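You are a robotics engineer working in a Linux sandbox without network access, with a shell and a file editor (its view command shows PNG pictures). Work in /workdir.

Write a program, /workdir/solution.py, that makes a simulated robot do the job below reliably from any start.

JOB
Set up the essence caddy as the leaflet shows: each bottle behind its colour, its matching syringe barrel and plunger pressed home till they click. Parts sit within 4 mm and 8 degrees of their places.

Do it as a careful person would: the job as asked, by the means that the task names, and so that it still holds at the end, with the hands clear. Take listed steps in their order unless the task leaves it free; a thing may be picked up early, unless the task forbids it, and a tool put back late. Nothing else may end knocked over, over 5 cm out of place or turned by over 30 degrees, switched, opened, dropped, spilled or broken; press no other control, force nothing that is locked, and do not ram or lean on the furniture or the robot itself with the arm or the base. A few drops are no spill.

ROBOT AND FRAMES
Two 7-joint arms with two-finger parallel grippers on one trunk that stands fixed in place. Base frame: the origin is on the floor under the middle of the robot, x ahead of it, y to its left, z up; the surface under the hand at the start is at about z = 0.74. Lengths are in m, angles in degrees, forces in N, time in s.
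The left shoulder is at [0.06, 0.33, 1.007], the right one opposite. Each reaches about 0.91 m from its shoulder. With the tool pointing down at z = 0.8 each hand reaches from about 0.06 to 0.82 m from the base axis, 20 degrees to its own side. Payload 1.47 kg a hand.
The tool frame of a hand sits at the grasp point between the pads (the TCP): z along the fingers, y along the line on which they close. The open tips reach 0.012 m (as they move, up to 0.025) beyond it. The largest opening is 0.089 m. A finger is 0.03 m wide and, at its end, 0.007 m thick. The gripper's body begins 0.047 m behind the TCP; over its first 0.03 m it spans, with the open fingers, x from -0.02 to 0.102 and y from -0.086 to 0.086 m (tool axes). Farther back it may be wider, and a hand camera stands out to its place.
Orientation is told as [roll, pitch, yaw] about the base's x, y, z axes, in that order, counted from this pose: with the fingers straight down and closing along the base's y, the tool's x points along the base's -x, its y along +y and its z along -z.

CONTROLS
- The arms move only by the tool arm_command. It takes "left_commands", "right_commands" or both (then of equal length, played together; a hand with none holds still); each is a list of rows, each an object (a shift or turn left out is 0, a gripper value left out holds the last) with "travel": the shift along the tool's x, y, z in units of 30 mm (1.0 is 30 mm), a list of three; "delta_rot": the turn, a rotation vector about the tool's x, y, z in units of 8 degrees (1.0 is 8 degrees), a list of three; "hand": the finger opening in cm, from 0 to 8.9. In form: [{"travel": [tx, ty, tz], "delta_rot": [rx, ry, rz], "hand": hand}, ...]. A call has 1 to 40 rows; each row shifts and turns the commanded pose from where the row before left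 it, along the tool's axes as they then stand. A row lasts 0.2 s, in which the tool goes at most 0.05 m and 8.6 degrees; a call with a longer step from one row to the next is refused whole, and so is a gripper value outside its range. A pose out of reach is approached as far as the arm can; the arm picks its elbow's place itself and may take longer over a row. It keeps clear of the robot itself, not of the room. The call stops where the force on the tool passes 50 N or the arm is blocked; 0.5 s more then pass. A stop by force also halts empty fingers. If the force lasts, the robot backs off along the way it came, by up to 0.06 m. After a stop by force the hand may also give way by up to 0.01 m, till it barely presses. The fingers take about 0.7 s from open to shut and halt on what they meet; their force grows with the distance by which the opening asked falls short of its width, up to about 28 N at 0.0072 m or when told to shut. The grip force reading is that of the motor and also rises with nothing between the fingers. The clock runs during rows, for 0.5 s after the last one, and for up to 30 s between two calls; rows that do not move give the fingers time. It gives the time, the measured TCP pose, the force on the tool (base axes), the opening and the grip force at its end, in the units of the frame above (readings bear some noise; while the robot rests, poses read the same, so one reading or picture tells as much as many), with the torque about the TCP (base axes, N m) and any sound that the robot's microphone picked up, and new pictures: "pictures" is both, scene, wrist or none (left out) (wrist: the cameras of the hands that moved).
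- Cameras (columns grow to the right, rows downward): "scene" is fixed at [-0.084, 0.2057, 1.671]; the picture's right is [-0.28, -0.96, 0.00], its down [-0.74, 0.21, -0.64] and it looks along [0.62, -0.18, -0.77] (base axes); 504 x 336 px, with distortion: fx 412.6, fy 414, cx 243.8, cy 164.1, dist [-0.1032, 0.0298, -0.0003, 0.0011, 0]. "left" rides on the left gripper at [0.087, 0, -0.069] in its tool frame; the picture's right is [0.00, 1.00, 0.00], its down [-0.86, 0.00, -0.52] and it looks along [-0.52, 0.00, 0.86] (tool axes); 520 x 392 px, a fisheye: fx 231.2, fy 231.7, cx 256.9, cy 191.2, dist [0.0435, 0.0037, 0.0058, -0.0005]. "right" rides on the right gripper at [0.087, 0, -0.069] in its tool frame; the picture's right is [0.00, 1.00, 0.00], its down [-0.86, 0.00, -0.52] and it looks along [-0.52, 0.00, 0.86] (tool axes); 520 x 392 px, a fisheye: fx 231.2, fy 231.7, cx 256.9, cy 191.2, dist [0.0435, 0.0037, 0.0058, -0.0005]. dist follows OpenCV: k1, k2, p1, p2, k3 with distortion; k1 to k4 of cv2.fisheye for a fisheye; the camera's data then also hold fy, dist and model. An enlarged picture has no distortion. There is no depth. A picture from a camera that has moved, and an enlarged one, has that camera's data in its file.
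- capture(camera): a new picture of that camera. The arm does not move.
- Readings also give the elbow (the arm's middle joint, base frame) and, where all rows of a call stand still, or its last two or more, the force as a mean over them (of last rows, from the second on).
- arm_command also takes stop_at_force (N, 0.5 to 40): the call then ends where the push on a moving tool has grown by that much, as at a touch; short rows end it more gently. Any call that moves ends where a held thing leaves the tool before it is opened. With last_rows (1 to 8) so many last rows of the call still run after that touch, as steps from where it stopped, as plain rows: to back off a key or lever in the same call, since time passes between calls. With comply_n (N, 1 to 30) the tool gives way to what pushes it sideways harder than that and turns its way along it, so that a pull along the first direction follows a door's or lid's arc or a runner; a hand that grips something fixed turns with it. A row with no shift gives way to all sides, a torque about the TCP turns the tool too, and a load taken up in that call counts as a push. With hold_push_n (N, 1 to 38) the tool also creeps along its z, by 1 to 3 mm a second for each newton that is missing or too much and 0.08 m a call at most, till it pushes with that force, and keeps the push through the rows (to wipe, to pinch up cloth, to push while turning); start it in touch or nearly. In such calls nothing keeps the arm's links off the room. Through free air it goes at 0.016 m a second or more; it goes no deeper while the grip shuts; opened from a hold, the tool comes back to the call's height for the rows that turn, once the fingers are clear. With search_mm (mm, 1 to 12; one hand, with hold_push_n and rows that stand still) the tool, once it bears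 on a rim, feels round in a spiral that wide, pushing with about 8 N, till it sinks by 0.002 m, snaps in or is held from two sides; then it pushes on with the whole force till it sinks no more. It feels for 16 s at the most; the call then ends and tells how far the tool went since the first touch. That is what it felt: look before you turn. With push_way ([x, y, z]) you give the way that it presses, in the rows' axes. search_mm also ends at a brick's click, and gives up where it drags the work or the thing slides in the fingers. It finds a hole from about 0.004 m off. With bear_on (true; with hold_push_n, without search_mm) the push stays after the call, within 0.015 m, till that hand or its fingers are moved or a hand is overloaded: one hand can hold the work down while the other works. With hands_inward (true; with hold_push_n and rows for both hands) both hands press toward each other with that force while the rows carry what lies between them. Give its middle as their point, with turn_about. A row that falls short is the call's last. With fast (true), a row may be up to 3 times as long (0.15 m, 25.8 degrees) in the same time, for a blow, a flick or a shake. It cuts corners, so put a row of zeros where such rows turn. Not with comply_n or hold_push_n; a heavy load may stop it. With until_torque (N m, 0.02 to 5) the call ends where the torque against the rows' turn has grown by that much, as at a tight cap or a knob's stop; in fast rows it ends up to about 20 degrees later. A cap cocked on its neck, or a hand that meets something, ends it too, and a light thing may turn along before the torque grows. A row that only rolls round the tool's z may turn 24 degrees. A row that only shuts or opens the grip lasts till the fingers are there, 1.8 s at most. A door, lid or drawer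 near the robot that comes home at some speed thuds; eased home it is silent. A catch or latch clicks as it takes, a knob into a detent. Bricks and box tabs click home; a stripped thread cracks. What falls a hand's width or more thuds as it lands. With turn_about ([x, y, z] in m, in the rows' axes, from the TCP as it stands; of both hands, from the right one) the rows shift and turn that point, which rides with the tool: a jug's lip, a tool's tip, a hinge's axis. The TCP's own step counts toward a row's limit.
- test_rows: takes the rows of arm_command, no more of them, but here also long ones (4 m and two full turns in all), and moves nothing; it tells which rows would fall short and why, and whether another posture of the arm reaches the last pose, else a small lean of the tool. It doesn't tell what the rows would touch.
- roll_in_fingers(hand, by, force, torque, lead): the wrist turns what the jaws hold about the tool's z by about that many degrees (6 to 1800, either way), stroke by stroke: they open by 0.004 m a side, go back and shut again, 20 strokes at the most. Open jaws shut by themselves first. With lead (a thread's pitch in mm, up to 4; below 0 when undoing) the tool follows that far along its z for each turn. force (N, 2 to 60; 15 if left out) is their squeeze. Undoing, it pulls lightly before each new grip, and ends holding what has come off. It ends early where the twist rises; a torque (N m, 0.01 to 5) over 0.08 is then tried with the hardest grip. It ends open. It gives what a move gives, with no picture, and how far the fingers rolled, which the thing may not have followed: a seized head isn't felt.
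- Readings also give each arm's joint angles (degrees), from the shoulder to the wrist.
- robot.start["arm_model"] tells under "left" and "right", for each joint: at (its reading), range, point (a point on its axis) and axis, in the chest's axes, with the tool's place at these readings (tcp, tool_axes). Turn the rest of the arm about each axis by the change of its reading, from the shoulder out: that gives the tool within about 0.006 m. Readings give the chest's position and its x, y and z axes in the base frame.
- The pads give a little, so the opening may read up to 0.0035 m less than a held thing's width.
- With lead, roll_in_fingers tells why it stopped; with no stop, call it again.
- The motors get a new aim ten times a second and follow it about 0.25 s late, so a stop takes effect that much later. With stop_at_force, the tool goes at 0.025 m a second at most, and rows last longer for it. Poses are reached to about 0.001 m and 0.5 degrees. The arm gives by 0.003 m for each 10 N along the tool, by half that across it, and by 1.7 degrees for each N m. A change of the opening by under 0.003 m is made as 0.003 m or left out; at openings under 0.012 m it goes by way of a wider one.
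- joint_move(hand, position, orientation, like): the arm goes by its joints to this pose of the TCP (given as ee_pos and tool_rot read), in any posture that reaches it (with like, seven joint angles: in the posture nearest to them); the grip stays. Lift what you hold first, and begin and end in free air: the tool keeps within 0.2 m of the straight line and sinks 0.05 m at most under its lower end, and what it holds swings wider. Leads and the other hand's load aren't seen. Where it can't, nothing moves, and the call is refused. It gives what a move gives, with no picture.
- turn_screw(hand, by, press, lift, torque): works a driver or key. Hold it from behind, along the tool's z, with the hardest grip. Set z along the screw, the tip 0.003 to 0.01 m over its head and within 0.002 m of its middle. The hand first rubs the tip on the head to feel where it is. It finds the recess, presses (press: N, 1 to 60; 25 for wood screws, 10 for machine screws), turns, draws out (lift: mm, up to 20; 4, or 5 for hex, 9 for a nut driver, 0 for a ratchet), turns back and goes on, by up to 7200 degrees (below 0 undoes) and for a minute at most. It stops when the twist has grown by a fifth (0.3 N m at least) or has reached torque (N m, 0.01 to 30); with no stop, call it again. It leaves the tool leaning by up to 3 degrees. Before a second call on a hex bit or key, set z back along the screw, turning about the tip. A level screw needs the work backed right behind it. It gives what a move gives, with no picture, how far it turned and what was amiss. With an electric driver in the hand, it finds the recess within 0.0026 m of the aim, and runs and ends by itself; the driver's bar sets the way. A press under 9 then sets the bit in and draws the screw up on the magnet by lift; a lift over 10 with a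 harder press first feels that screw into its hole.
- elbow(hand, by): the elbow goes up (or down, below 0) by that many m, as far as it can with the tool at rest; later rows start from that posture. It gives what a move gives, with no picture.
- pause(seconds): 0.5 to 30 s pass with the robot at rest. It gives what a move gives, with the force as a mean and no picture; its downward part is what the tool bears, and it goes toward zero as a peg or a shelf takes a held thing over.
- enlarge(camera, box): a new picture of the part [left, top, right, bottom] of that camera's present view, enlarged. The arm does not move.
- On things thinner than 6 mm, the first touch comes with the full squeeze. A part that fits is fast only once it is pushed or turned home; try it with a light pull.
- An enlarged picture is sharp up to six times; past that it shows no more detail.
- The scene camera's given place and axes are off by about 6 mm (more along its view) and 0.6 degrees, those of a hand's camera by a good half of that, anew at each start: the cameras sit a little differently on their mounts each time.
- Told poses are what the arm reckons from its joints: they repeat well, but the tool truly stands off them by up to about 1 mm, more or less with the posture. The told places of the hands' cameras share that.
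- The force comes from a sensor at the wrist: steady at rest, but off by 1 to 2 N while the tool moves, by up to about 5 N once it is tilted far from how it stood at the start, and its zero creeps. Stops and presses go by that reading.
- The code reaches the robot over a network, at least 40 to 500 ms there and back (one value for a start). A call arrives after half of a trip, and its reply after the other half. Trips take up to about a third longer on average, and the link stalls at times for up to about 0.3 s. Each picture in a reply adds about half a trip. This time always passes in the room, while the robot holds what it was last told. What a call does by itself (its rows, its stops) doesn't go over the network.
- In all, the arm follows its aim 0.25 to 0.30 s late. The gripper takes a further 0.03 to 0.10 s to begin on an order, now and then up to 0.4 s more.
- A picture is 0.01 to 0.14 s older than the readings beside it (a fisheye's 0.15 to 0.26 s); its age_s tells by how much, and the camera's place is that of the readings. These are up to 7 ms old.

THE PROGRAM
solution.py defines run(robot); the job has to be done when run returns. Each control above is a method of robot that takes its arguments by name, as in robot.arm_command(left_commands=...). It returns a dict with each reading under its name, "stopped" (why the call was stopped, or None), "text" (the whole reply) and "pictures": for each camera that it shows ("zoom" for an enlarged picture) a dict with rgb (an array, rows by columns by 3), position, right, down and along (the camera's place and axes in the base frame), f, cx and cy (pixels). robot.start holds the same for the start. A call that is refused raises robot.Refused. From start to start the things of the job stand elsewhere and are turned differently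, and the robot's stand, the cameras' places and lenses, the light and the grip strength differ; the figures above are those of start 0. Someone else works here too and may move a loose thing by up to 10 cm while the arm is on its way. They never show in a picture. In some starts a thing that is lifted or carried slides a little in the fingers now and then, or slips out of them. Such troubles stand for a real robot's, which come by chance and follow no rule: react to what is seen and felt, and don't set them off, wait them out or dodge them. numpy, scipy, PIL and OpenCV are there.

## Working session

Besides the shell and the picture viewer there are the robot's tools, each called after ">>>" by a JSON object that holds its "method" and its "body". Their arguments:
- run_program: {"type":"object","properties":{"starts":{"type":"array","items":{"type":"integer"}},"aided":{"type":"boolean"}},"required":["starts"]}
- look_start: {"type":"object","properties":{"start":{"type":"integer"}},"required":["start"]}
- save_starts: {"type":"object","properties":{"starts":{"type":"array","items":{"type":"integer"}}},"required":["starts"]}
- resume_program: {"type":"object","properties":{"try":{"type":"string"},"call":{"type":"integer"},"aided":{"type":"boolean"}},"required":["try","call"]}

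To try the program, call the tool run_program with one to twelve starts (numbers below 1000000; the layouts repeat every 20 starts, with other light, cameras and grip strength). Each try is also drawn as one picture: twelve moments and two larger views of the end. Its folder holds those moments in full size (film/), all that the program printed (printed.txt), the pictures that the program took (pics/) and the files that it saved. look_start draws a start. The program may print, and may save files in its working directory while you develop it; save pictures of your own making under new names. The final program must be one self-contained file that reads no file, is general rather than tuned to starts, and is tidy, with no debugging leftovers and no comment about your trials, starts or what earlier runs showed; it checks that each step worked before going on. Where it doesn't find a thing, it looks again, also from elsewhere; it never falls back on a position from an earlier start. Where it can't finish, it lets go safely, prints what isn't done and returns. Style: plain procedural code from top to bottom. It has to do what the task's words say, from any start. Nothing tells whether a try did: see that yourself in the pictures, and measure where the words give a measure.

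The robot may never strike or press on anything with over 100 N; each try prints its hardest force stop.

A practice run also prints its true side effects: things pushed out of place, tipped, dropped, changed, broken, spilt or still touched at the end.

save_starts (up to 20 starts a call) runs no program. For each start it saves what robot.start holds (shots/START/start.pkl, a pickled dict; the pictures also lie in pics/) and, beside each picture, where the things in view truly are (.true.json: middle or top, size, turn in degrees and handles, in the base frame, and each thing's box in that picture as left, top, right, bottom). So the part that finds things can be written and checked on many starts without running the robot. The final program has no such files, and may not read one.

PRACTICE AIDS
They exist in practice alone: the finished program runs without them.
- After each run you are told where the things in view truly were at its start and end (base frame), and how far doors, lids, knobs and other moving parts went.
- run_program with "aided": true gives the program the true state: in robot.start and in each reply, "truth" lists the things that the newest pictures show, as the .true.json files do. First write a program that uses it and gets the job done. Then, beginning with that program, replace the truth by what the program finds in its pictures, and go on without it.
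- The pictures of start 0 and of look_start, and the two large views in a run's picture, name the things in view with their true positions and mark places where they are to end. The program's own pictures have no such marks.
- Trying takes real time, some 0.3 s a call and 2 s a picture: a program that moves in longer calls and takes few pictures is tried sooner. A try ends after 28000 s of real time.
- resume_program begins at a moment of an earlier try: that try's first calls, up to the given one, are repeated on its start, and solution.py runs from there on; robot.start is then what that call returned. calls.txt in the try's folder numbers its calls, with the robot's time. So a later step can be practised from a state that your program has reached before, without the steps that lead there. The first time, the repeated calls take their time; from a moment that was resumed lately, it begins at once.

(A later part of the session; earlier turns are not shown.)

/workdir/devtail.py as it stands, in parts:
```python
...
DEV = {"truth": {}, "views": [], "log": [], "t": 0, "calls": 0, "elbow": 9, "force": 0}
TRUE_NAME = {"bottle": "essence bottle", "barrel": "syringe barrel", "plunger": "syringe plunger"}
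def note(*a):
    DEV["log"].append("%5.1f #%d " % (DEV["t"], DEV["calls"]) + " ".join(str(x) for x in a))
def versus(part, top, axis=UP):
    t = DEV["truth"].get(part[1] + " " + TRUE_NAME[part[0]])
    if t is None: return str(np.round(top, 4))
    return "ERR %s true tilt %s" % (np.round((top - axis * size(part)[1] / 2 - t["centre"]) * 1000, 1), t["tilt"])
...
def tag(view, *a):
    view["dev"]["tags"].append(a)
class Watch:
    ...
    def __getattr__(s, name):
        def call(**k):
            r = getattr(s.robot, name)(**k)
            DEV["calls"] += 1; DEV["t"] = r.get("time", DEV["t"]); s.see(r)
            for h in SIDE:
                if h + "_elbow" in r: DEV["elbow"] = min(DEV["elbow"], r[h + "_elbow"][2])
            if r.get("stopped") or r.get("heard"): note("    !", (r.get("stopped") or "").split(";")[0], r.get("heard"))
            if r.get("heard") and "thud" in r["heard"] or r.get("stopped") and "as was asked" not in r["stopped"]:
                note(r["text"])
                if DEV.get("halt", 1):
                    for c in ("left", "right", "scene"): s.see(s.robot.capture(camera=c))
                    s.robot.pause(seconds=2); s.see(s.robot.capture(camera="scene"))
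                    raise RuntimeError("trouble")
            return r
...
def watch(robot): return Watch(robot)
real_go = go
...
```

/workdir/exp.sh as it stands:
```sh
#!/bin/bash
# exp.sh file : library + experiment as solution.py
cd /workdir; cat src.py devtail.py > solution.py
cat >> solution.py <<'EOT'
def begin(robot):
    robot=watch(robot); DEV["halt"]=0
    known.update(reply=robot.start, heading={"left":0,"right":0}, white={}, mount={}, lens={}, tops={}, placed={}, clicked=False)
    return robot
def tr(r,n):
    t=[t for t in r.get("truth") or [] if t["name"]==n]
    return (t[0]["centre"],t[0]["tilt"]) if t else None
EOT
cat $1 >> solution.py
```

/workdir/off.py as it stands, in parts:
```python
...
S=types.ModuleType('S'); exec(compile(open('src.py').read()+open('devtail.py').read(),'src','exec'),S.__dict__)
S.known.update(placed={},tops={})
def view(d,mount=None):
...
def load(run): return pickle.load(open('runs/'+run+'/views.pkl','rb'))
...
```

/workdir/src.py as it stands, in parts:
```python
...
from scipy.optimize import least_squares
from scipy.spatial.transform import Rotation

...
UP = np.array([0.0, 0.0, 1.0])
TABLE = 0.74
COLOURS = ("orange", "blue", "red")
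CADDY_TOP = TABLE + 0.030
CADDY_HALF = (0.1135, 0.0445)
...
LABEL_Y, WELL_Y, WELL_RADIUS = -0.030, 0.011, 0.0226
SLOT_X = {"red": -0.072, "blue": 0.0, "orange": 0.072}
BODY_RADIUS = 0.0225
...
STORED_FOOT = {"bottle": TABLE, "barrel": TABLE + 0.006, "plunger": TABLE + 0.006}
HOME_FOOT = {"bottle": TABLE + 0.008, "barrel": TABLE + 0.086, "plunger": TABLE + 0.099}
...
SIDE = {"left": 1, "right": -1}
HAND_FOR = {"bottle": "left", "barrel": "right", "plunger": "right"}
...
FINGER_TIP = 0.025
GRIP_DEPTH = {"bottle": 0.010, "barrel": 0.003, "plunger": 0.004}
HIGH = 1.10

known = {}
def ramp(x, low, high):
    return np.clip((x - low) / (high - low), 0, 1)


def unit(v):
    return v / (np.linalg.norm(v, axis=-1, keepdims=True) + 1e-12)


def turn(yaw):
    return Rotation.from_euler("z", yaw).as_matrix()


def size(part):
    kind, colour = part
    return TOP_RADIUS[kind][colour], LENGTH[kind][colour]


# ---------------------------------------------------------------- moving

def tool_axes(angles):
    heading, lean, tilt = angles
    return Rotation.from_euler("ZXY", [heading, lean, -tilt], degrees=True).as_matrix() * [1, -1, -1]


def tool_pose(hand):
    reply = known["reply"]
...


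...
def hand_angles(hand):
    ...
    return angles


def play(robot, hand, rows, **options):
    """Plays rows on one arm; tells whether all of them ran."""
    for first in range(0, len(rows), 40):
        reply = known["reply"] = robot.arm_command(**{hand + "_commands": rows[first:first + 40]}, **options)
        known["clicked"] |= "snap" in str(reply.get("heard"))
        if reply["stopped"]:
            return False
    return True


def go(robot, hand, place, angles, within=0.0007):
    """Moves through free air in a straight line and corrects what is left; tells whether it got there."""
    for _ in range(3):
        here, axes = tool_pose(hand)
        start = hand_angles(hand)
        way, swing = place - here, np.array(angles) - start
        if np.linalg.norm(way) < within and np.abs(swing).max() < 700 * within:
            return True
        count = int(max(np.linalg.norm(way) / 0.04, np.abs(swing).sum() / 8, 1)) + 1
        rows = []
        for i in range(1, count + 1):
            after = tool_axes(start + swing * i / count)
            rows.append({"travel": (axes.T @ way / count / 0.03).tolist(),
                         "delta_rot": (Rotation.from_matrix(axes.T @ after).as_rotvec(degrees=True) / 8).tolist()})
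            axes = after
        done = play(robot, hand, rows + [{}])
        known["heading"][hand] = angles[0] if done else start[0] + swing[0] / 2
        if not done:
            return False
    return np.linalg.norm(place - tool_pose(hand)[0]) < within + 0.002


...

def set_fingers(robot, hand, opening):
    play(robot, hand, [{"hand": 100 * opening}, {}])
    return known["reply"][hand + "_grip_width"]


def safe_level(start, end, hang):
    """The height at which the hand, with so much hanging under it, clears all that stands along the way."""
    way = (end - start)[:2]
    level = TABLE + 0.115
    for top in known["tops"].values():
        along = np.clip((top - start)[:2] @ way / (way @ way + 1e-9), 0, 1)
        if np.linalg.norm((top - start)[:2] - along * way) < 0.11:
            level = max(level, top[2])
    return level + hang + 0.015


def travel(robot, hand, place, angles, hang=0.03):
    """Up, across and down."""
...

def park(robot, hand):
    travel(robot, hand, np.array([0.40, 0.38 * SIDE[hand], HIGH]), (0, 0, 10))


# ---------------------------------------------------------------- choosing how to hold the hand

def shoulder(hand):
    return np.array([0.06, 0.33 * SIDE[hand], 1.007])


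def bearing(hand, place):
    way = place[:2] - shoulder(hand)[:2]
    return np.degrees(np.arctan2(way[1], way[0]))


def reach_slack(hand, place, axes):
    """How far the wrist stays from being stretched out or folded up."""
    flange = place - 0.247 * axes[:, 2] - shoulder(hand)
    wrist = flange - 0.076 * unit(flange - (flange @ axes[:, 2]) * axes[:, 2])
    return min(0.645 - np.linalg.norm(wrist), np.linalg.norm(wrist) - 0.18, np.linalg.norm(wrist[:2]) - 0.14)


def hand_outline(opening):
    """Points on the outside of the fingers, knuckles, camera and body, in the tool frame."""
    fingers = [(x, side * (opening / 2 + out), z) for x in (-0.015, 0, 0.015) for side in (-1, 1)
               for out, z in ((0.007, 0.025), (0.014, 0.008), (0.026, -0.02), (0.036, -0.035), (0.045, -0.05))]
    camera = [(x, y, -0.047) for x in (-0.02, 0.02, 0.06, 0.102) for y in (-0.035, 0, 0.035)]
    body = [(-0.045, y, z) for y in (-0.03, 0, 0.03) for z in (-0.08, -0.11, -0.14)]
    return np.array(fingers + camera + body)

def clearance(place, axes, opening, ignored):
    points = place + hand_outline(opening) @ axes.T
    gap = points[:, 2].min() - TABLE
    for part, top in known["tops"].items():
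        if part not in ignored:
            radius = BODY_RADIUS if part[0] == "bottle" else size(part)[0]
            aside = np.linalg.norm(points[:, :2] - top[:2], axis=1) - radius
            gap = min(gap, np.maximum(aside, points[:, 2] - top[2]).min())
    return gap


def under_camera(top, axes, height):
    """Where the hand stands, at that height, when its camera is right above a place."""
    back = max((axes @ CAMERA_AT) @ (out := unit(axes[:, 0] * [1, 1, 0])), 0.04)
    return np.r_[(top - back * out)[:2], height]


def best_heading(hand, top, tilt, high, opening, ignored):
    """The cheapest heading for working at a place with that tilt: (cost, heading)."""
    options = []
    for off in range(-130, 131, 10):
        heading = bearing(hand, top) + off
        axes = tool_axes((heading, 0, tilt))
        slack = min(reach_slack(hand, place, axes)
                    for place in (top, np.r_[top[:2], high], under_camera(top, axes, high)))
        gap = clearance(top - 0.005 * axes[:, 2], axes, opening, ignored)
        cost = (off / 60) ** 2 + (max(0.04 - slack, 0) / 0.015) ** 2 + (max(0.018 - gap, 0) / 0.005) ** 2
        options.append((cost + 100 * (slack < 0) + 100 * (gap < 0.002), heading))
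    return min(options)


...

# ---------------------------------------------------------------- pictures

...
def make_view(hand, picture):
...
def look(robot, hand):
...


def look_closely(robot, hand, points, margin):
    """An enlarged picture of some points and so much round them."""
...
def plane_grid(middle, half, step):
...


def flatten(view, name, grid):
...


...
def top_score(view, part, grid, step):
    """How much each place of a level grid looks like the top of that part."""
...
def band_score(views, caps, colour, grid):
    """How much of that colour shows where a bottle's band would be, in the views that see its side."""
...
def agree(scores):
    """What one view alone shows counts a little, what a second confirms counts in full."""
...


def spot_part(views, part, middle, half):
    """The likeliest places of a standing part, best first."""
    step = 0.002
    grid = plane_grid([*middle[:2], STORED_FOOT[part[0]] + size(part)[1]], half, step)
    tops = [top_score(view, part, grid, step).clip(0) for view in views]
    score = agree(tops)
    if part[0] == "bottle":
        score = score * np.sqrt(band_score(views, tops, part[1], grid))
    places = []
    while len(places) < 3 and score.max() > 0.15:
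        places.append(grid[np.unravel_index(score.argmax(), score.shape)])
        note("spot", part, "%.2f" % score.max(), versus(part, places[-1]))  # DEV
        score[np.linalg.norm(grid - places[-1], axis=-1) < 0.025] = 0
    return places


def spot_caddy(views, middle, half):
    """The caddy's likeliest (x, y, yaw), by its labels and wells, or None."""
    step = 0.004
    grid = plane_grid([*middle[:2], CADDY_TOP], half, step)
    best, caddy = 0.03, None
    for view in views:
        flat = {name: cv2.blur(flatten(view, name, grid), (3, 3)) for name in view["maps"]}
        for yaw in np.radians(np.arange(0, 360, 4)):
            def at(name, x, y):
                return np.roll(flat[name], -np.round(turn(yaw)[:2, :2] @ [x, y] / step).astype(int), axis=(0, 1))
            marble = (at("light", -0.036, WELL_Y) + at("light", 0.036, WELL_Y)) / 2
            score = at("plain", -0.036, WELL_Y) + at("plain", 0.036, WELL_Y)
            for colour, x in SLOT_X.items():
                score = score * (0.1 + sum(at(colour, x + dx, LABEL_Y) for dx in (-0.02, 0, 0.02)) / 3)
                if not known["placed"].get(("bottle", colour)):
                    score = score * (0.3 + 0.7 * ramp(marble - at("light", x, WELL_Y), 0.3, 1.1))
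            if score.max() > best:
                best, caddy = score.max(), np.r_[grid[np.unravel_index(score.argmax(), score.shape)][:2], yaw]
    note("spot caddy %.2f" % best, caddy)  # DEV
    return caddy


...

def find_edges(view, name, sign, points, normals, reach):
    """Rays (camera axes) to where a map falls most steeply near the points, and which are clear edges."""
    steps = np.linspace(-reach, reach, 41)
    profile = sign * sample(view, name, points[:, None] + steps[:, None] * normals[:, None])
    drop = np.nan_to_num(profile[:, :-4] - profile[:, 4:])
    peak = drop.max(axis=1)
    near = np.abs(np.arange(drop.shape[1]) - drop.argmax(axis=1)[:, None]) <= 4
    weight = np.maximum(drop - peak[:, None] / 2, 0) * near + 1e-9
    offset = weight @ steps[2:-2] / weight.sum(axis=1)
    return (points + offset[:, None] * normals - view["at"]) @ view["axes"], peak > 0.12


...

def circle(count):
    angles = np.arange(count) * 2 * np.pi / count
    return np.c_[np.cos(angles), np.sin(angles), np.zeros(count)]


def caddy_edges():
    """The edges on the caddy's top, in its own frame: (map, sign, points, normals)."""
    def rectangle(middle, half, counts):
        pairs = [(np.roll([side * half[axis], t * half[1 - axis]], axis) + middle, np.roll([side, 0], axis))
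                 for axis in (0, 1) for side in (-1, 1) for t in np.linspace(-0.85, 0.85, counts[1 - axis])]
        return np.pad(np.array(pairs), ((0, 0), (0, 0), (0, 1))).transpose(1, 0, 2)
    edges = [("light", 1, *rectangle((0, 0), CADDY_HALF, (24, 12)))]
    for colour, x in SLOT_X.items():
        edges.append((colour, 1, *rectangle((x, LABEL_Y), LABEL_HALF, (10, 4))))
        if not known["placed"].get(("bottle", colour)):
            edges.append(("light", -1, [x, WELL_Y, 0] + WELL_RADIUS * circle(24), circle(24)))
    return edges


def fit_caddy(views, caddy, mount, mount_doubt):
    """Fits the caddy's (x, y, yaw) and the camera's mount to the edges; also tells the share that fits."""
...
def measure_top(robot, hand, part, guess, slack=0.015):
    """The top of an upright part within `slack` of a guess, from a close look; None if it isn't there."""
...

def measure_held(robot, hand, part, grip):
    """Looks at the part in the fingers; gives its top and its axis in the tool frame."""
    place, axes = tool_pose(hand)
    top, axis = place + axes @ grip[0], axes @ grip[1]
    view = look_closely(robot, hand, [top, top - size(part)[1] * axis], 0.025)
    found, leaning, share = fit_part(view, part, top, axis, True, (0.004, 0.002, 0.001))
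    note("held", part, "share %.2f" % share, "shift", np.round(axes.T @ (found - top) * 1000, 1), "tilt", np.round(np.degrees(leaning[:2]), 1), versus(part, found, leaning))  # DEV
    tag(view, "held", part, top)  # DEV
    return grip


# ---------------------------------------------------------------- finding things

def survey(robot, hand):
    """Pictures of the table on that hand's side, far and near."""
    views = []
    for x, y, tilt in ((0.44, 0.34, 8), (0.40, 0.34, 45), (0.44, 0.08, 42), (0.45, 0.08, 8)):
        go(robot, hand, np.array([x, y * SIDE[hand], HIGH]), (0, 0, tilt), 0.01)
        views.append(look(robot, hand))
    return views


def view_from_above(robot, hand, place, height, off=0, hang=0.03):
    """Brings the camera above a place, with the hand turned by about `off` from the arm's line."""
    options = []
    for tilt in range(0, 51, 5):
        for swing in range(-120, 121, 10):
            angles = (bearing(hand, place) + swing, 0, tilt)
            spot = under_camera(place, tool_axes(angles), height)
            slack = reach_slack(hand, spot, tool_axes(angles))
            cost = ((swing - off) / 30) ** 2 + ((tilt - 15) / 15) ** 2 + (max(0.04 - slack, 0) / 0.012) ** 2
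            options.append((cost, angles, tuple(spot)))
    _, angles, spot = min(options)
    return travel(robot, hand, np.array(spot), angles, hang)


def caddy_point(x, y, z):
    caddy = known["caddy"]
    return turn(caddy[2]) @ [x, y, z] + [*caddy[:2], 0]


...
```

View /workdir/a.png

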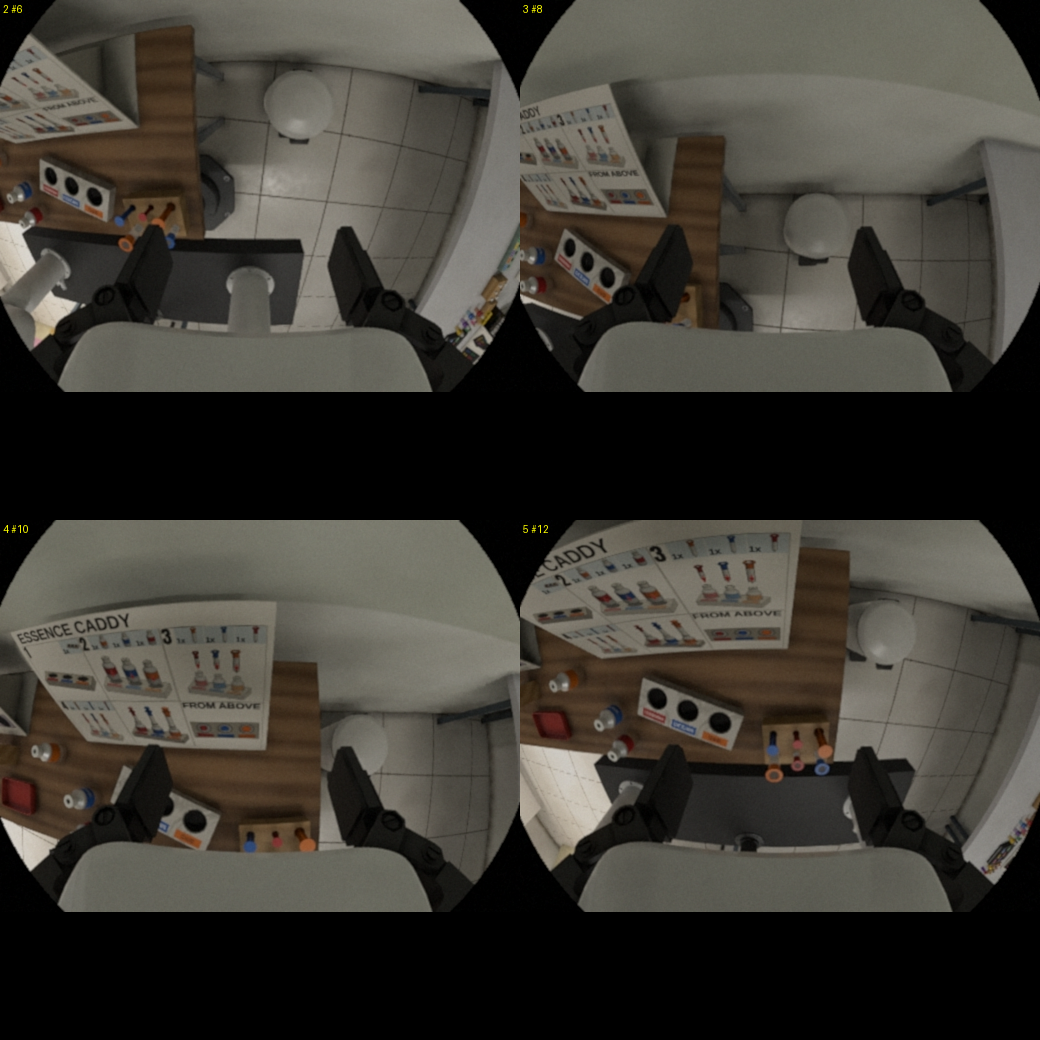

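```bash
cd /workdir; cp src.py src_v1.py; python3 - <<'EOF'
s=open('src.py').read()
def rep(a,b,n=1):
    global s
    assert s.count(a)>=1,a
    s=s.replace(a,b) if n==0 else s.replace(a,b,n)
def between(a,b,new):
    global s
    i=s.index(a); j=s.index(b,i) if b else len(s)
    s=s[:i]+new+s[j:]
rep('from scipy.spatial.transform','from scipy.sparse.csgraph import dijkstra\nfrom scipy.spatial.transform')
rep('''GRIP_DEPTH = {"bottle": 0.010, "barrel": 0.003, "plunger": 0.004}
HIGH = 1.10
''','''GRIP_DEPTH = {"bottle": 0.038, "barrel": 0.0, "plunger": 0.0}
BEST_TILT = {"bottle": 0, "barrel": 15, "plunger": 15}
HIGH = 1.08
''')
rep('''# ---------------------------------------------------------------- moving
''','''def girth(part):
    return 2 * (BODY_RADIUS if part[0] == "bottle" else size(part)[0])


def circle(count):
    angles = np.arange(count) * 2 * np.pi / count
    return np.c_[np.cos(angles), np.sin(angles), np.zeros(count)]


def caddy_point(x, y, z):
    caddy = known["caddy"]
    return turn(caddy[2]) @ [x, y, z] + [*caddy[:2], 0]


def caddy_ways():
    """The level directions along the caddy to the robot's left, and across it toward the leaflet."""
    across = turn(known["caddy"][2])[:, 1]
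    away = across * np.sign(across[:2] @ known["caddy"][:2])
    return np.cross(UP, away), away


def home_top(part):
    return caddy_point(SLOT_X[part[1]], WELL_Y, HOME_FOOT[part[0]] + size(part)[1])


# ---------------------------------------------------------------- moving
''')
rep('''def circle(count):
    angles = np.arange(count) * 2 * np.pi / count
    return np.c_[np.cos(angles), np.sin(angles), np.zeros(count)]


def caddy_edges''','def caddy_edges')
between('def play(','def set_fingers','''def play(robot, hand, rows, touch=None):
    """Plays rows on one arm, with `touch` (N) only till it meets something; tells whether all of them ran."""
    options = {"stop_at_force": touch} if touch else {}
    for first in range(0, len(rows), 40):
        reply = known["reply"] = robot.arm_command(**{hand + "_commands": rows[first:first + 40]}, **options)
        known["clicked"] |= "snap" in str(reply.get("heard"))
        if reply["stopped"]:
            return False
    return True


def go(robot, hand, place, angles, within=0.0007, touch=None):
    """Moves in a straight line and corrects what is left; tells whether it got there."""
    for _ in range(3):
        here, axes = tool_pose(hand)
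        start = hand_angles(hand)
        way, swing = place - here, np.array(angles) - start
        if np.linalg.norm(way) < within and np.abs(swing).max() < 700 * within:
            return True
        count = int(max(np.linalg.norm(way) / (0.01 if touch else 0.04), np.abs(swing).sum() / 8, 1)) + 1
        rows = []
        for i in range(1, count + 1):
            after = tool_axes(start + swing * i / count)
            rows.append({"travel": (axes.T @ way / count / 0.03).tolist(),
                         "delta_rot": (Rotation.from_matrix(axes.T @ after).as_rotvec(degrees=True) / 8).tolist()})
            axes = after
        done = play(robot, hand, rows + [{}], touch)
        known["heading"][hand] = angles[0] if done else start[0] + swing[0] / 2
        if not done:
            return False
    return np.linalg.norm(place - tool_pose(hand)[0]) < within + 0.002


def slide(robot, hand, legs, touch=None):
    """Shifts the hand by (way, step) legs from where it was last sent; tells whether it went all the way."""
    axes = tool_pose(hand)[1]
    rows = []
    for way, step in legs:
        count = int(np.linalg.norm(way) / step) + 1
        rows += [{"travel": (axes.T @ way / count / 0.03).tolist()}] * count
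    return play(robot, hand, rows + [{}], touch)


''')
rep('for top in known["tops"].values():','for top, _ in known["parts"].values():')
between('def park(','# ---------------------------------------------------------------- choosing','''def park(robot, hand):
    travel(robot, hand, np.array([0.40, 0.38 * SIDE[hand], HIGH]), (0, 0, 10))
    set_fingers(robot, hand, 0.089)


def way_round(start, end):
    """The corners of the shortest level way that leads a held bottle round all that stands; None if there is none."""
    left, away = caddy_ways()
    posts = [top for top, _ in known["parts"].values()]
    posts += [caddy_point(0, 0, 0) + x * left + 0.12 * away for x in np.linspace(-0.2, 0.2, 9)]
    nodes = np.vstack([start, end] + [post + 0.074 * circle(12) for post in posts])[:, :2]
    legs = nodes[None] - nodes[:, None]
    lengths = np.linalg.norm(legs, axis=-1) + 0.005
    for post in posts:
        offsets = post[:2] - nodes[:, None]
        along = np.clip((offsets * legs).sum(axis=-1) / ((legs ** 2).sum(axis=-1) + 1e-12), 0, 1)
        room = min(0.07, np.linalg.norm(offsets[:2], axis=-1).min() - 0.001)
        lengths[np.linalg.norm(offsets - along[..., None] * legs, axis=-1) < room] = 0
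    total, following = dijkstra(lengths, indices=1, return_predecessors=True)
    if total[0] > np.linalg.norm(legs[0, 1]) + 0.15:
        return None
    corners = [following[0]]
    while corners[-1] != 1:
        corners.append(following[corners[-1]])
    return [np.r_[nodes[corner], end[2]] for corner in corners]


''')
between('def clearance(','def under_camera','''def crowding(place, axes, opening, ignored):
    """A cost that grows as the hand comes near things; 100 or more where it would touch one."""
    points = place + hand_outline(opening) @ axes.T
    offsets = points - caddy_point(0, 0, TABLE)
    local = offsets @ turn(known["caddy"][2])
    gaps = [offsets[:, 2], (np.abs(local) - [*CADDY_HALF, CADDY_TOP - TABLE]).max(axis=1)]
    for part, (top, axis) in known["parts"].items():
        if part not in ignored:
            along = (points - top) @ axis
            aside = np.linalg.norm(points - top - along[:, None] * axis, axis=1) - girth(part) / 2
            gaps.append(np.max([aside, along, -along - size(part)[1]], axis=0))
    gaps = np.min(gaps, axis=1)
    leaflet = np.maximum(0.06 + offsets[:, 2] / 2 - offsets @ caddy_ways()[1], np.abs(local[:, 0]) - 0.26).min()
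    return (np.maximum(0.016 - gaps, 0) ** 2).sum() / 0.005 ** 2 + 100 * (gaps < 0.002).sum() + 4 * ramp(-leaflet, -0.02, 0.03)


def grip_place(part, top, axis, axes):
    """Where the hand stands, turned like that, to hold a part."""
    return top - GRIP_DEPTH[part[0]] * axis - 0.004 * axes[:, 2]


''')
between('def best_heading(','# ---------------------------------------------------------------- pictures','''def best_heading(part, top, tilt, high, ignored):
    """The cheapest heading for holding an upright part at a place with that tilt: (cost, heading)."""
    hand, options = HAND_FOR[part[0]], []
    for off in range(-130, 131, 10):
        heading = bearing(hand, top) + off
        axes = tool_axes((heading, 0, tilt))
        place = grip_place(part, top, UP, axes)
        slack = min(reach_slack(hand, spot, axes) for spot in (place, np.r_[place[:2], high], under_camera(top, axes, high)))
        cost = (off / 60) ** 2 + (max(0.04 - slack, 0) / 0.015) ** 2 + 100 * (slack < 0)
        options.append((cost + crowding(place, axes, girth(part) + 0.014, ignored), heading))
    return min(options)


def choose_hold(part):
    """Hand angles for taking a part and for putting it in; they share a tilt, so that it stays upright."""
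    top, goal = known["parts"][part][0], home_top(part)
    slot = [other for other in known["placed"] if other[1] == part[1]] + [part]
    high = safe_level(top, goal, size(part)[1] - GRIP_DEPTH[part[0]])
    options = []
    for tilt in range(0, 61, 5):
        take = best_heading(part, top, tilt, high, [part])
        put = best_heading(part, goal, tilt, max(high, goal[2] + 0.07), slot)
        options.append((take[0] + put[0] + ((tilt - BEST_TILT[part[0]]) / 10) ** 2, (take[1], 0, tilt), (put[1], 0, tilt)))
    note("plan", part, "cost %.1f" % min(options)[0], np.round(min(options)[1:]).tolist())  # DEV
    return np.array(min(options)[1:])


''')
between('def spot_part(','def find_edges','''def spot_standing(views, part, middle):
    """The likeliest (score, top, axis) of a part, if it stands."""
    step = 0.002
    grid = plane_grid([*middle[:2], STORED_FOOT[part[0]] + size(part)[1]], (0.36, 0.36), step)
    tops = [top_score(view, part, grid, step).clip(0) for view in views]
    score = agree(tops) * ((grid - caddy_point(0, 0, 0)) @ caddy_ways()[1] < 0.22)
    if part[0] == "bottle":
        score = score * np.sqrt(band_score(views, tops, part[1], grid))
    found = []
    while len(found) < 3 and score.max() > 0.15:
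        found.append((score.max(), grid[np.unravel_index(score.argmax(), score.shape)], UP))
        note("spot", part, "%.2f" % score.max(), versus(part, found[-1][1]))  # DEV
        score[np.linalg.norm(grid - found[-1][1], axis=-1) < 0.025] = 0
    return found


def spot_caddy(view):
    """The caddy's likeliest (x, y, yaw), by its labels and wells, or None."""
    step = 0.004
    grid = plane_grid([0.55, 0.0, CADDY_TOP], (0.42, 0.5), step)
    flat = {name: cv2.blur(flatten(view, name, grid), (3, 3)) for name in view["maps"]}
    best, caddy = 0.03, None
    for yaw in np.radians(np.arange(0, 360, 4)):
        def at(name, x, y):
            return np.roll(flat[name], -np.round(turn(yaw)[:2, :2] @ [x, y] / step).astype(int), axis=(0, 1))
        marble = (at("light", -0.036, WELL_Y) + at("light", 0.036, WELL_Y)) / 2
        score = at("plain", -0.036, WELL_Y) + at("plain", 0.036, WELL_Y)
        for colour, x in SLOT_X.items():
            score = score * (0.1 + sum(at(colour, x + dx, LABEL_Y) for dx in (-0.02, 0, 0.02)) / 3)
            if ("bottle", colour) not in known["placed"]:
                score = score * (0.3 + 0.7 * ramp(marble - at("light", x, WELL_Y), 0.3, 1.1))
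        if score.max() > best:
            best, caddy = score.max(), np.r_[grid[np.unravel_index(score.argmax(), score.shape)][:2], yaw]
    note("spot caddy %.2f" % best, caddy)  # DEV
    return caddy


# ---------------------------------------------------------------- measuring things

''')
rep('if not known["placed"].get(("bottle", colour)):','if ("bottle", colour) not in known["placed"]:')
between('def measure_held(',None,'''def measure_held(robot, hand, part, grip):
    """Looks at the part in the fingers; gives its top and its axis in the tool frame."""
    place, axes = tool_pose(hand)
    top, axis = place + axes @ grip[0], axes @ grip[1]
    view = look_closely(robot, hand, [top, top - size(part)[1] * axis], 0.025)
    note("held", part, versus(part, top, axis))  # DEV
    tag(view, "held", part, top, axis)  # DEV
    return grip


# ---------------------------------------------------------------- finding things

def view_from_above(robot, hand, place, height, off=0):
    """Brings the camera above a place, or as near as it gets, with the hand turned about `off` from the arm's line."""
    options = []
    for tilt in range(0, 51, 10):
        for swing in range(-120, 121, 15):
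            angles = (bearing(hand, place) + swing, 0, tilt)
            axes = tool_axes(angles)
            for short in (0, -0.06, 0.06, 0.12, 0.2, 0.3):
                spot = under_camera(place - short * unit((place - shoulder(hand)) * [1, 1, 0]), axes, height)
                strain = max(0.04 - reach_slack(hand, spot, axes), 0) / 0.012
                cost = ((swing - off) / 30) ** 2 + ((tilt - 12) / 15) ** 2 + strain ** 2 + abs(short) / 0.005
                options.append((cost, angles, tuple(spot)))
    _, angles, spot = min(options)
    return travel(robot, hand, np.array(spot), angles)


def look_at_caddy(robot, hand):
    corners = [caddy_point(x * CADDY_HALF[0], y * CADDY_HALF[1], CADDY_TOP) for x in (-1, 1) for y in (-1, 1)]
    return look_closely(robot, hand, corners, 0.015)


def measure_caddy(robot, hand):
    """Brings the caddy's place up to date from a close look; tells whether it is there."""
    caddy, _, share = fit_caddy([look_at_caddy(robot, hand)], known["caddy"], known["mount"][hand], 1e-6)
    if share < 0.6 - 0.07 * min(len(known["placed"]), 3):
        return False
    known["caddy"] = caddy
    known["parts"].update({part: (home_top(part), UP) for part in known["placed"]})
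    return True


def find_caddy(robot, hand):
    """Looks for the caddy from one place after another; tells whether it was found."""
    before = known["caddy"]
    for x, y, tilt in ((0.44, 0.06, 15), (0.46, 0.06, 40), (0.34, 0.0, 5), (0.45, -0.1, 20), (0.42, 0.25, 25), (0.5, -0.05, 45)):
        travel(robot, hand, np.array([x, y * SIDE[hand], HIGH]), (0, 0, tilt))
        known["caddy"] = spot_caddy(look(robot, hand))
        if known["caddy"] is not None and measure_caddy(robot, hand):
            return True
    known["caddy"] = before
    return False


def check_caddy(robot, hand):
    view_from_above(robot, hand, caddy_point(0, 0, CADDY_TOP), 0.98)
    return measure_caddy(robot, hand) or find_caddy(robot, hand)


def calibrate(robot, hand):
    """Finds how the hand's camera sits on its mount, from three views of the caddy."""
    views = []
    for x, off in ((-0.05, 55), (0.0, 0), (0.05, -55)):
        view_from_above(robot, hand, caddy_point(0, 0, CADDY_TOP) + x * caddy_ways()[0], 0.94, off)
        views.append(look_at_caddy(robot, hand))
    caddy, mount, share = fit_caddy(views, known["caddy"], np.zeros(6), 0.001)
    if share > 0.7:
        known["caddy"], known["mount"][hand] = caddy, mount
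    return share > 0.7


def search(robot, hand, parts, middle):
    """Looks for parts round a place, first near and then wide, and checks each find from above."""
    left, away = caddy_ways()
    middle = middle - max((middle - caddy_point(0, 0, 0)) @ away - 0.05, 0) * away
    views, tried = [], []
    set_fingers(robot, hand, 0.089)
    for ring in (((0.1, -0.04), (0, 0.05), (-0.1, -0.04)), ((-0.24, 0.03), (0, -0.12), (0.24, 0.03))):
        for along, across in ring:
            view_from_above(robot, hand, middle + along * left + across * away, 1.05)
            views.append(look(robot, hand))
        for part in [part for part in parts if part not in known["parts"]]:
            for _, top, axis in spot_standing(views, part, middle):
                taken = [other for other, _ in known["parts"].values()] + [other for name, other in tried if name == part]
                if any(np.linalg.norm((top - other)[:2]) < 0.015 for other in taken):
                    continue
                tried.append((part, top))
                view_from_above(robot, hand, top, 1.04)
                top = measure_top(robot, hand, part, top)
                if top is not None:
                    known["parts"][part], known["seen"][part] = (top, axis), top
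                    break
        if all(part in known["parts"] for part in parts):
            return True
    return False


# ---------------------------------------------------------------- handling

def holds(hand, part):
    return abs(known["reply"][hand + "_grip_width"] + 0.0006 - girth(part)) < 0.003


def let_go(robot, hand, part):
    """Opens the fingers and lifts them clear."""
    set_fingers(robot, hand, girth(part) + 0.014)
    slide(robot, hand, [((GRIP_DEPTH[part[0]] + 0.045) * UP, 0.012)])


def take(robot, part, angles):
    """Grips a standing part; gives its top and its axis in the tool frame, or None if it isn't there."""
    hand, axes = HAND_FOR[part[0]], tool_axes(angles)
    top = known["parts"][part][0]
    if not travel(robot, hand, under_camera(top, axes, safe_level(top, top, 0.03)), angles):
        return None
    top = measure_top(robot, hand, part, top)
    if top is None:
        return None
    set_fingers(robot, hand, girth(part) + 0.014)
    place, drop = grip_place(part, top, UP, axes), GRIP_DEPTH[part[0]] + 0.034
    go(robot, hand, np.r_[place[:2], tool_pose(hand)[0][2]], angles, 0.002)
    go(robot, hand, place + drop * UP, angles)
    again = measure_top(robot, hand, part, top)
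    if again is None or np.linalg.norm(again - top) > 0.005:
        return None
    if slide(robot, hand, [(-drop * UP, 0.003)], touch=4) and go(robot, hand, place, angles, 0.001):
        set_fingers(robot, hand, girth(part) - 0.009)
        note("grip", part, known["reply"][hand + "_grip_width"], known["reply"][hand + "_grasp_force"])  # DEV
        if holds(hand, part):
            here, axes = tool_pose(hand)
            return axes.T @ (top - here), axes.T @ UP
    let_go(robot, hand, part)
    return None


def foot_of(hand, part, grip):
    place, axes = tool_pose(hand)
    return place + axes @ (grip[0] - size(part)[1] * grip[1])


def place_for(part, grip, foot, angles):
    """Where the hand stands, turned like that, when the foot of the part it holds is at `foot`."""
    return foot - tool_axes(angles) @ (grip[0] - size(part)[1] * grip[1])


def carry(robot, part, grip, foot, angles):
    """Takes a bottle to a place slowly, just high enough to clear the caddy and round the other things."""
    hand = HAND_FOR[part[0]]
    start, first = foot_of(hand, part, grip) * [1, 1, 0] + foot[2] * UP, hand_angles(hand)
    corners = way_round(start, foot)
    note("  way", corners and np.round(corners, 3).tolist())  # DEV
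    if corners is None:
        rise = (safe_level(start, foot, 0) - foot[2]) * UP
        corners = [start + rise, foot + rise, foot]
    corners = np.array([start] + corners)
    covered = np.r_[0, np.linalg.norm(np.diff(corners[:, :2], axis=0), axis=1).cumsum()]
    for corner, share in zip(corners, covered / (covered[-1] + 1e-9)):
        turned = first + share * (angles - first)
        if not go(robot, hand, place_for(part, grip, corner, turned), turned, 0.004, touch=6) or not holds(hand, part):
            return False
    return go(robot, hand, place_for(part, grip, foot, angles), angles) and holds(hand, part)


def set_down(robot, part, grip, floor):
    """Lowers the held part till its foot bears on something, at `floor` or higher; gives the foot's height."""
    hand = HAND_FOR[part[0]]
    height = foot_of(hand, part, grip)[2] - floor
    slide(robot, hand, [(-(height - 0.004) * UP, 0.002), (-0.008 * UP, 0.001)], touch=3)
    note("  set down %.4f" % foot_of(hand, part, grip)[2], known["reply"][hand + "_contact_force"])  # DEV
    return foot_of(hand, part, grip)[2]


def press(robot, hand):
    """Pushes straight down, steering against the arm's give, till it clicks; then takes the load off."""
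    start = tool_pose(hand)[0]
    idle = known["reply"][hand + "_contact_force"][2]
    sent = np.zeros(3)
    known["clicked"] = False
    while not known["clicked"] and known["reply"][hand + "_contact_force"][2] - idle < 24 and sent[2] > -0.035:
        step = np.r_[(start - tool_pose(hand)[0])[:2], -0.003]
        slide(robot, hand, [(step, 0.002)])
        sent += step
        note("  press", np.round((tool_pose(hand)[0] - start) * 1000, 1), np.round(sent * 1000, 1), known["reply"][hand + "_contact_force"], known["reply"].get("heard"))  # DEV
    sunk = (tool_pose(hand)[0] - start)[2]
    slide(robot, hand, [(sunk * UP - sent, 0.002)])
    return known["clicked"]


def put_bottle(robot, part, grip, angles):
    """Stands the held bottle in its well; tells whether it is there."""
    hand, goal = HAND_FOR[part[0]], home_top(part)
    if not carry(robot, part, grip, np.r_[goal[:2], CADDY_TOP + 0.012], angles):
        return False
    measure_held(robot, hand, part, grip)
    if set_down(robot, part, grip, HOME_FOOT["bottle"]) > CADDY_TOP - 0.007:
        return False
    let_go(robot, hand, part)
    travel(robot, hand, under_camera(goal, tool_axes(angles), 0.92), angles)
    top = measure_top(robot, hand, part, goal)
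    return top is not None and np.linalg.norm(top - goal) < 0.004


def bring_over(robot, part, grip, angles, below):
    """Brings the held part's foot right over the mouth of the part below; gives that mouth, or None."""
    hand, length = HAND_FOR[part[0]], size(part)[1]
    mouth = home_top(below)
    level = max(mouth[2] + length + 0.03, safe_level(mouth, mouth, length + 0.005))
    if not (slide(robot, hand, [(0.045 * UP, 0.008)])
            and travel(robot, hand, under_camera(mouth, tool_axes(angles), level), angles, length + 0.005)):
        return None
    mouth = measure_top(robot, hand, below, mouth, 0.012)
    if mouth is None:
        return None
    over = place_for(part, grip, mouth + 0.02 * UP, angles)
    if not (go(robot, hand, np.r_[over[:2], level], angles, 0.002) and go(robot, hand, over, angles)):
        return None
    measure_held(robot, hand, part, grip)
    return mouth if holds(hand, part) else None


def put_barrel(robot, part, grip, angles):
    """Presses the held barrel into its bottle; tells whether it clicked."""
    hand = HAND_FOR[part[0]]
    if bring_over(robot, part, grip, angles, ("bottle", part[1])) is None:
        return False
    slide(robot, hand, [(-0.016 * UP, 0.003), (-0.009 * UP, 0.001)], touch=4)
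    clicked = press(robot, hand)
    note("  clicked", clicked, "foot %.4f" % foot_of(hand, part, grip)[2])  # DEV
    if clicked:
        let_go(robot, hand, part)
    return clicked


def put_plunger(robot, part, grip, angles):
    """Starts the held plunger in its barrel and pushes it home with the shut fingertips; tells whether it clicked."""
    hand = HAND_FOR[part[0]]
    mouth = bring_over(robot, part, grip, angles, ("barrel", part[1]))
    if mouth is None:
        return False
    rest = mouth[2] - HOME_FOOT["plunger"]
    slide(robot, hand, [(-0.016 * UP, 0.003), (-0.009 * UP, 0.001), (-(rest - 0.015) * UP, 0.004)], touch=4)
    note("  foot %.4f" % foot_of(hand, part, grip)[2], known["reply"][hand + "_contact_force"])  # DEV
    if foot_of(hand, part, grip)[2] > mouth[2] - 0.02:
        return False
    top = foot_of(hand, part, grip)[2] + size(part)[1]
    let_go(robot, hand, part)
    set_fingers(robot, hand, 0)
    place = np.r_[mouth[:2], top + 0.002] - tool_axes(angles) @ [-0.013, 0, FINGER_TIP]
    go(robot, hand, np.r_[place[:2], max(place[2], tool_pose(hand)[0][2])], angles, 0.002)
    go(robot, hand, place, angles)
    slide(robot, hand, [(-0.008 * UP, 0.002)], touch=4)
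    clicked = press(robot, hand)
    note("  clicked", clicked, "top off by %.4f" % (tool_pose(hand)[0][2] - place[2] + top + 0.002 - home_top(part)[2]))  # DEV
    slide(robot, hand, [(0.03 * UP, 0.01)])
    return clicked


def put_back(robot, part, grip, foot, angles):
    """Returns a part that would not go in to where it was taken from."""
    hand, length = HAND_FOR[part[0]], size(part)[1]
    if part[0] == "bottle":
        carry(robot, part, grip, np.r_[foot[:2], CADDY_TOP + 0.012], angles)
    else:
        over = place_for(part, grip, foot + 0.055 * UP, angles)
        slide(robot, hand, [(0.03 * UP, 0.005)])
        travel(robot, hand, over, angles, length + 0.005)
        go(robot, hand, over, angles)
    if holds(hand, part):
        set_down(robot, part, grip, foot[2])


def install(robot, part):
    """One go at a part, from finding it to seeing it home; tells whether it is."""
    hand = HAND_FOR[part[0]]
    if part[0] == "bottle" and not check_caddy(robot, hand):
        return False
    if part not in known["parts"] and not search(robot, hand, [part], known["seen"][part]):
        return False
    take_angles, put_angles = choose_hold(part)
    grip = take(robot, part, take_angles)
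    del known["parts"][part]
    if grip is None:
        return False
    origin = foot_of(hand, part, grip)
    if {"bottle": put_bottle, "barrel": put_barrel, "plunger": put_plunger}[part[0]](robot, part, grip, put_angles):
        known["placed"].append(part)
        known["parts"][part] = home_top(part), UP
        return True
    note("FAILED", part, "holds", holds(hand, part), known["reply"][hand + "_grip_width"], "foot", foot_of(hand, part, grip), "from", origin)  # DEV
    if holds(hand, part):
        put_back(robot, part, grip, origin, take_angles)
    known["seen"][part] = foot_of(hand, part, grip)
    let_go(robot, hand, part)
    return False


def get_ready(robot):
    """Learns the cameras' colours and lenses from the first pictures and raises both hands."""
    start = robot.start
    known.update(reply=start, heading={}, white={}, mount={}, lens={}, caddy=None, parts={}, seen={}, placed=[], clicked=False)
    for hand in SIDE:
        picture = start["pictures"][hand]
        known["white"][hand] = np.median(picture["rgb"][365:385, 200:320], axis=(0, 1)) * [1.03, 1, 0.98] + 1
        known["mount"][hand] = np.zeros(6)
        known["lens"][hand] = make_view(hand, picture)
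        known["heading"][hand] = 180 * SIDE[hand] * np.sign(start[hand + "_joint angles"][6])
        here = tool_pose(hand)[0]
        go(robot, hand, np.array([min(here[0], 0.45), here[1], HIGH]), hand_angles(hand), 0.01)
    for hand in SIDE:
        park(robot, hand)


def set_up_caddy(robot, parts):
    """Finds everything and puts the parts in, in their order, till one of them can't be."""
    if not find_caddy(robot, "right"):
        return
    for hand in ("right", "left"):
        if not (calibrate(robot, hand) or find_caddy(robot, hand) and calibrate(robot, hand)):
            return
        own = [part for part in parts if HAND_FOR[part[0]] == hand]
        middle = caddy_point(0, 0, TABLE) + 0.22 * SIDE[hand] * caddy_ways()[0]
        known["seen"].update(dict.fromkeys(own, middle))
        search(robot, hand, own, middle)
        if hand == "right":
            park(robot, hand)
    for part in parts:
        if HAND_FOR[part[0]] != hand:
            park(robot, hand)
            hand = HAND_FOR[part[0]]
        if not any(install(robot, part) for _ in range(3)):
            return


def run(robot):
    robot = watch(robot)  # DEV
    parts = [(kind, colour) for kind in HAND_FOR for colour in COLOURS]
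    get_ready(robot)
    set_up_caddy(robot, parts)
    for hand in SIDE:
        park(robot, hand)
    missing = [f"{colour} {kind}" for kind, colour in parts if (kind, colour) not in known["placed"]]
    print("Not done: " + ", ".join(missing) if missing else "The caddy is set up.")
''')
open('src.py','w').write(s)
d=open('devtail.py').read()
d=d.replace('DEV.get("halt", 1)','DEV.get("halt", 0)').replace('note(r["text"])','note("TROUBLE", r["stopped"], r.get("heard"), [(r[h + "_ee_pos"], r[h + "_grip_width"], r[h + "_contact_force"]) for h in SIDE])')
d=d.replace('''def go(robot, hand, place, angles, within=0.0007):
    ok = real_go(robot, hand, place, angles, within)''','''def go(robot, hand, place, angles, within=0.0007, touch=None):
    ok = real_go(robot, hand, place, angles, within, touch)''')
open('devtail.py','w').write(d)
EOF
sed -i 's/tops={}, placed={}/caddy=None, parts={}, seen={}, placed=[]/' exp.sh; sed -i 's/placed={},tops={}/placed=[],parts={}/' off.py
cat > t_p.py <<'EOF'
from off import *
import time
L=pickle.load(open('layouts.pkl','rb'))
for s,T in L.items():
    c,_,y=T['marble essence caddy']; S.known.update(caddy=np.r_[c[:2],np.radians(y)],parts={},placed=[])
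    P=[(k,c) for k in S.HAND_FOR for c in S.COLOURS]
    for p in P:
        t=T.get(p[1]+' '+S.TRUE_NAME[p[0]])
        if t: S.known['parts'][p]=(t[0]+[0,0,S.size(p)[1]/2],S.UP)
    o=''; t0=time.time()
    for p in P:
        if p not in S.known['parts']: continue
        S.DEV['log'].clear(); a=S.choose_hold(p); top=S.known['parts'].pop(p)[0]
        cost=S.DEV['log'][0].split('cost ')[1].split()[0]
        if p[0]=='bottle':
            w=S.way_round(top,S.home_top(p))
            o+=' | %s t%d %d>%d %s'%(cost,a[0,2],a[0,0],a[1,0],None if w is None else '%d:%.0f'%(len(w),1000*np.linalg.norm(np.diff(np.array([top]+w)[:,:2],axis=0),axis=1).sum()))
        else: o+=' | %s t%d'%(cost,a[0,2])
        S.known['placed'].append(p); S.known['parts'][p]=(S.home_top(p),S.UP)
    print(s,o)
print(time.time()-t0)
EOF
python3 t_p.py
```

```text
0  | 17.6 t30 -22>-37 3:359 | 6.1 t5 -17>8 1:174 | 4.3 t0 -14>4 1:134 | 3.2 t20 | 4.0 t15 | 0.4 t20 | 2.4 t20 | 0.1 t15 | 0.4 t20
1  | 8.4 t0 55>-64 4:406 | 4.2 t0 -60>-59 1:172 | 8.1 t0 -82>-62 1:200 | 2.6 t20 | 6.0 t5 | 0.7 t15 | 0.7 t15 | 0.1 t15 | 0.2 t15
2  | 3.9 t0 40>-48 None | 6.3 t0 -61>-52 1:165 | 6.9 t0 -84>-55 1:124 | 3.1 t10 | 5.4 t10 | 1.0 t15 | 0.9 t15 | 0.8 t10 | 0.2 t15
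3  | 4.9 t5 9>-83 3:380 | 4.4 t0 -16>-83 1:190 | 7.9 t0 -67>36 1:165 | 3.1 t10 | 5.9 t15 | 1.0 t15 | 3.9 t15 | 1.4 t20 | 2.0 t15
4  | 3.4 t0 21>-17 5:301 | 3.7 t0 -13>-76 5:224 | 5.3 t0 27>-114 4:309 | 3.3 t20 | 5.0 t20 | 2.3 t20 | 4.6 t20 | 4.2 t15 | 4.0 t15
5  | 4.2 t0 3>-81 3:442 | 4.0 t0 -14>-64 1:183 | 4.0 t0 -12>-66 1:167 | 2.9 t10 | 3.0 t10 | 0.0 t15 | 0.8 t20 | 2.0 t10 | 0.1 t15
6  | 5.9 t0 55>-57 3:361 | 4.2 t0 -60>-61 1:174 | 5.2 t0 -108>-54 1:136 | 2.7 t20 | 8.8 t15 | 3.5 t10 | 1.8 t15 | 0.9 t15 | 1.1 t10
7  | 3.9 t0 41>-51 2:381 | 7.6 t0 -20>-56 2:235 | 4.3 t0 -83>-51 1:132 | 5.4 t20 | 5.8 t10 | 3.1 t15 | 0.3 t15 | 1.4 t15 | 0.4 t15
8  | 3.6 t0 37>-54 5:461 | 4.1 t0 -43>-59 1:168 | 4.5 t0 -54>-52 1:175 | 3.2 t15 | 3.9 t10 | 0.1 t15 | 0.6 t20 | 0.4 t15 | 0.0 t15
9  | 3.5 t0 19>-62 None | 4.2 t0 -58>-56 1:166 | 4.3 t0 -52>-59 1:171 | 2.9 t10 | 4.3 t10 | 0.2 t15 | 0.8 t20 | 0.9 t15 | 0.0 t15
10  | 4.6 t0 12>-68 3:397 | 5.9 t0 52>-78 1:195 | 17.5 t20 -143>-77 1:163 | 3.1 t20 | 8.4 t10 | 2.8 t15 | 2.9 t10 | 0.7 t20 | 1.9 t10
11  | 10.1 t0 -56>-53 2:379 | 4.3 t0 -55>-66 1:175 | 4.0 t0 -4>-68 1:179 | 1.9 t15 | 3.8 t10 | 0.3 t15 | 0.8 t20 | 0.6 t15 | 0.0 t15
12  | 3.9 t0 0>-64 None | 4.7 t0 -62>-68 1:172 | 4.3 t0 -14>-71 1:147 | 3.2 t10 | 3.1 t15 | 0.1 t15 | 0.6 t20 | 0.2 t15 | 0.1 t15
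13  | 24.1 t35 -6>-33 4:465 | 16.6 t20 -27>32 1:163 | 7.3 t10 5>17 1:100 | 1.1 t20 | 5.4 t15 | 3.2 t25 | 0.0 t15 | 0.6 t20 | 2.3 t30
14  | 7.3 t0 10>-45 None | 7.7 t0 -12>-39 1:180 | 12.5 t10 -137>-51 1:126 | 3.3 t15 | 4.5 t5 | 0.4 t15 | 0.6 t20 | 0.3 t15 | 0.0 t15
15  | 4.5 t5 26>-59 None | 4.8 t0 57>-59 1:213 | 16.0 t15 -119>-78 1:168 | 3.1 t20 | 2.8 t15 | 0.0 t15 | 1.2 t15 | 0.8 t15 | 0.5 t15
16  | 4.5 t0 68>-65 6:497 | 5.4 t0 43>-67 1:235 | 14.0 t10 -123>-76 1:174 | 3.3 t20 | 4.7 t15 | 0.5 t15 | 1.4 t20 | 0.5 t15 | 1.7 t15
17  | 3.4 t0 -3>-63 None | 5.9 t0 -65>-66 1:165 | 8.5 t0 -79>-58 1:158 | 3.0 t20 | 6.6 t10 | 1.0 t10 | 0.6 t15 | 1.0 t15 | 0.3 t15
18  | 9.2 t10 -79>-39 5:472 | 7.9 t0 -6>-54 None | 4.4 t0 -38>-58 1:123 | 2.5 t10 | 3.6 t20 | 1.6 t25 | 0.8 t20 | 1.5 t20 | 2.0 t25
19  | 9.5 t0 -30>-119 None | 7.6 t0 -22>-54 2:180 | 4.0 t0 -53>-58 1:131 | 2.8 t10 | 4.0 t10 | 0.2 t15 | 1.1 t20 | 1.8 t15 | 1.7 t20
4.793164491653442
```

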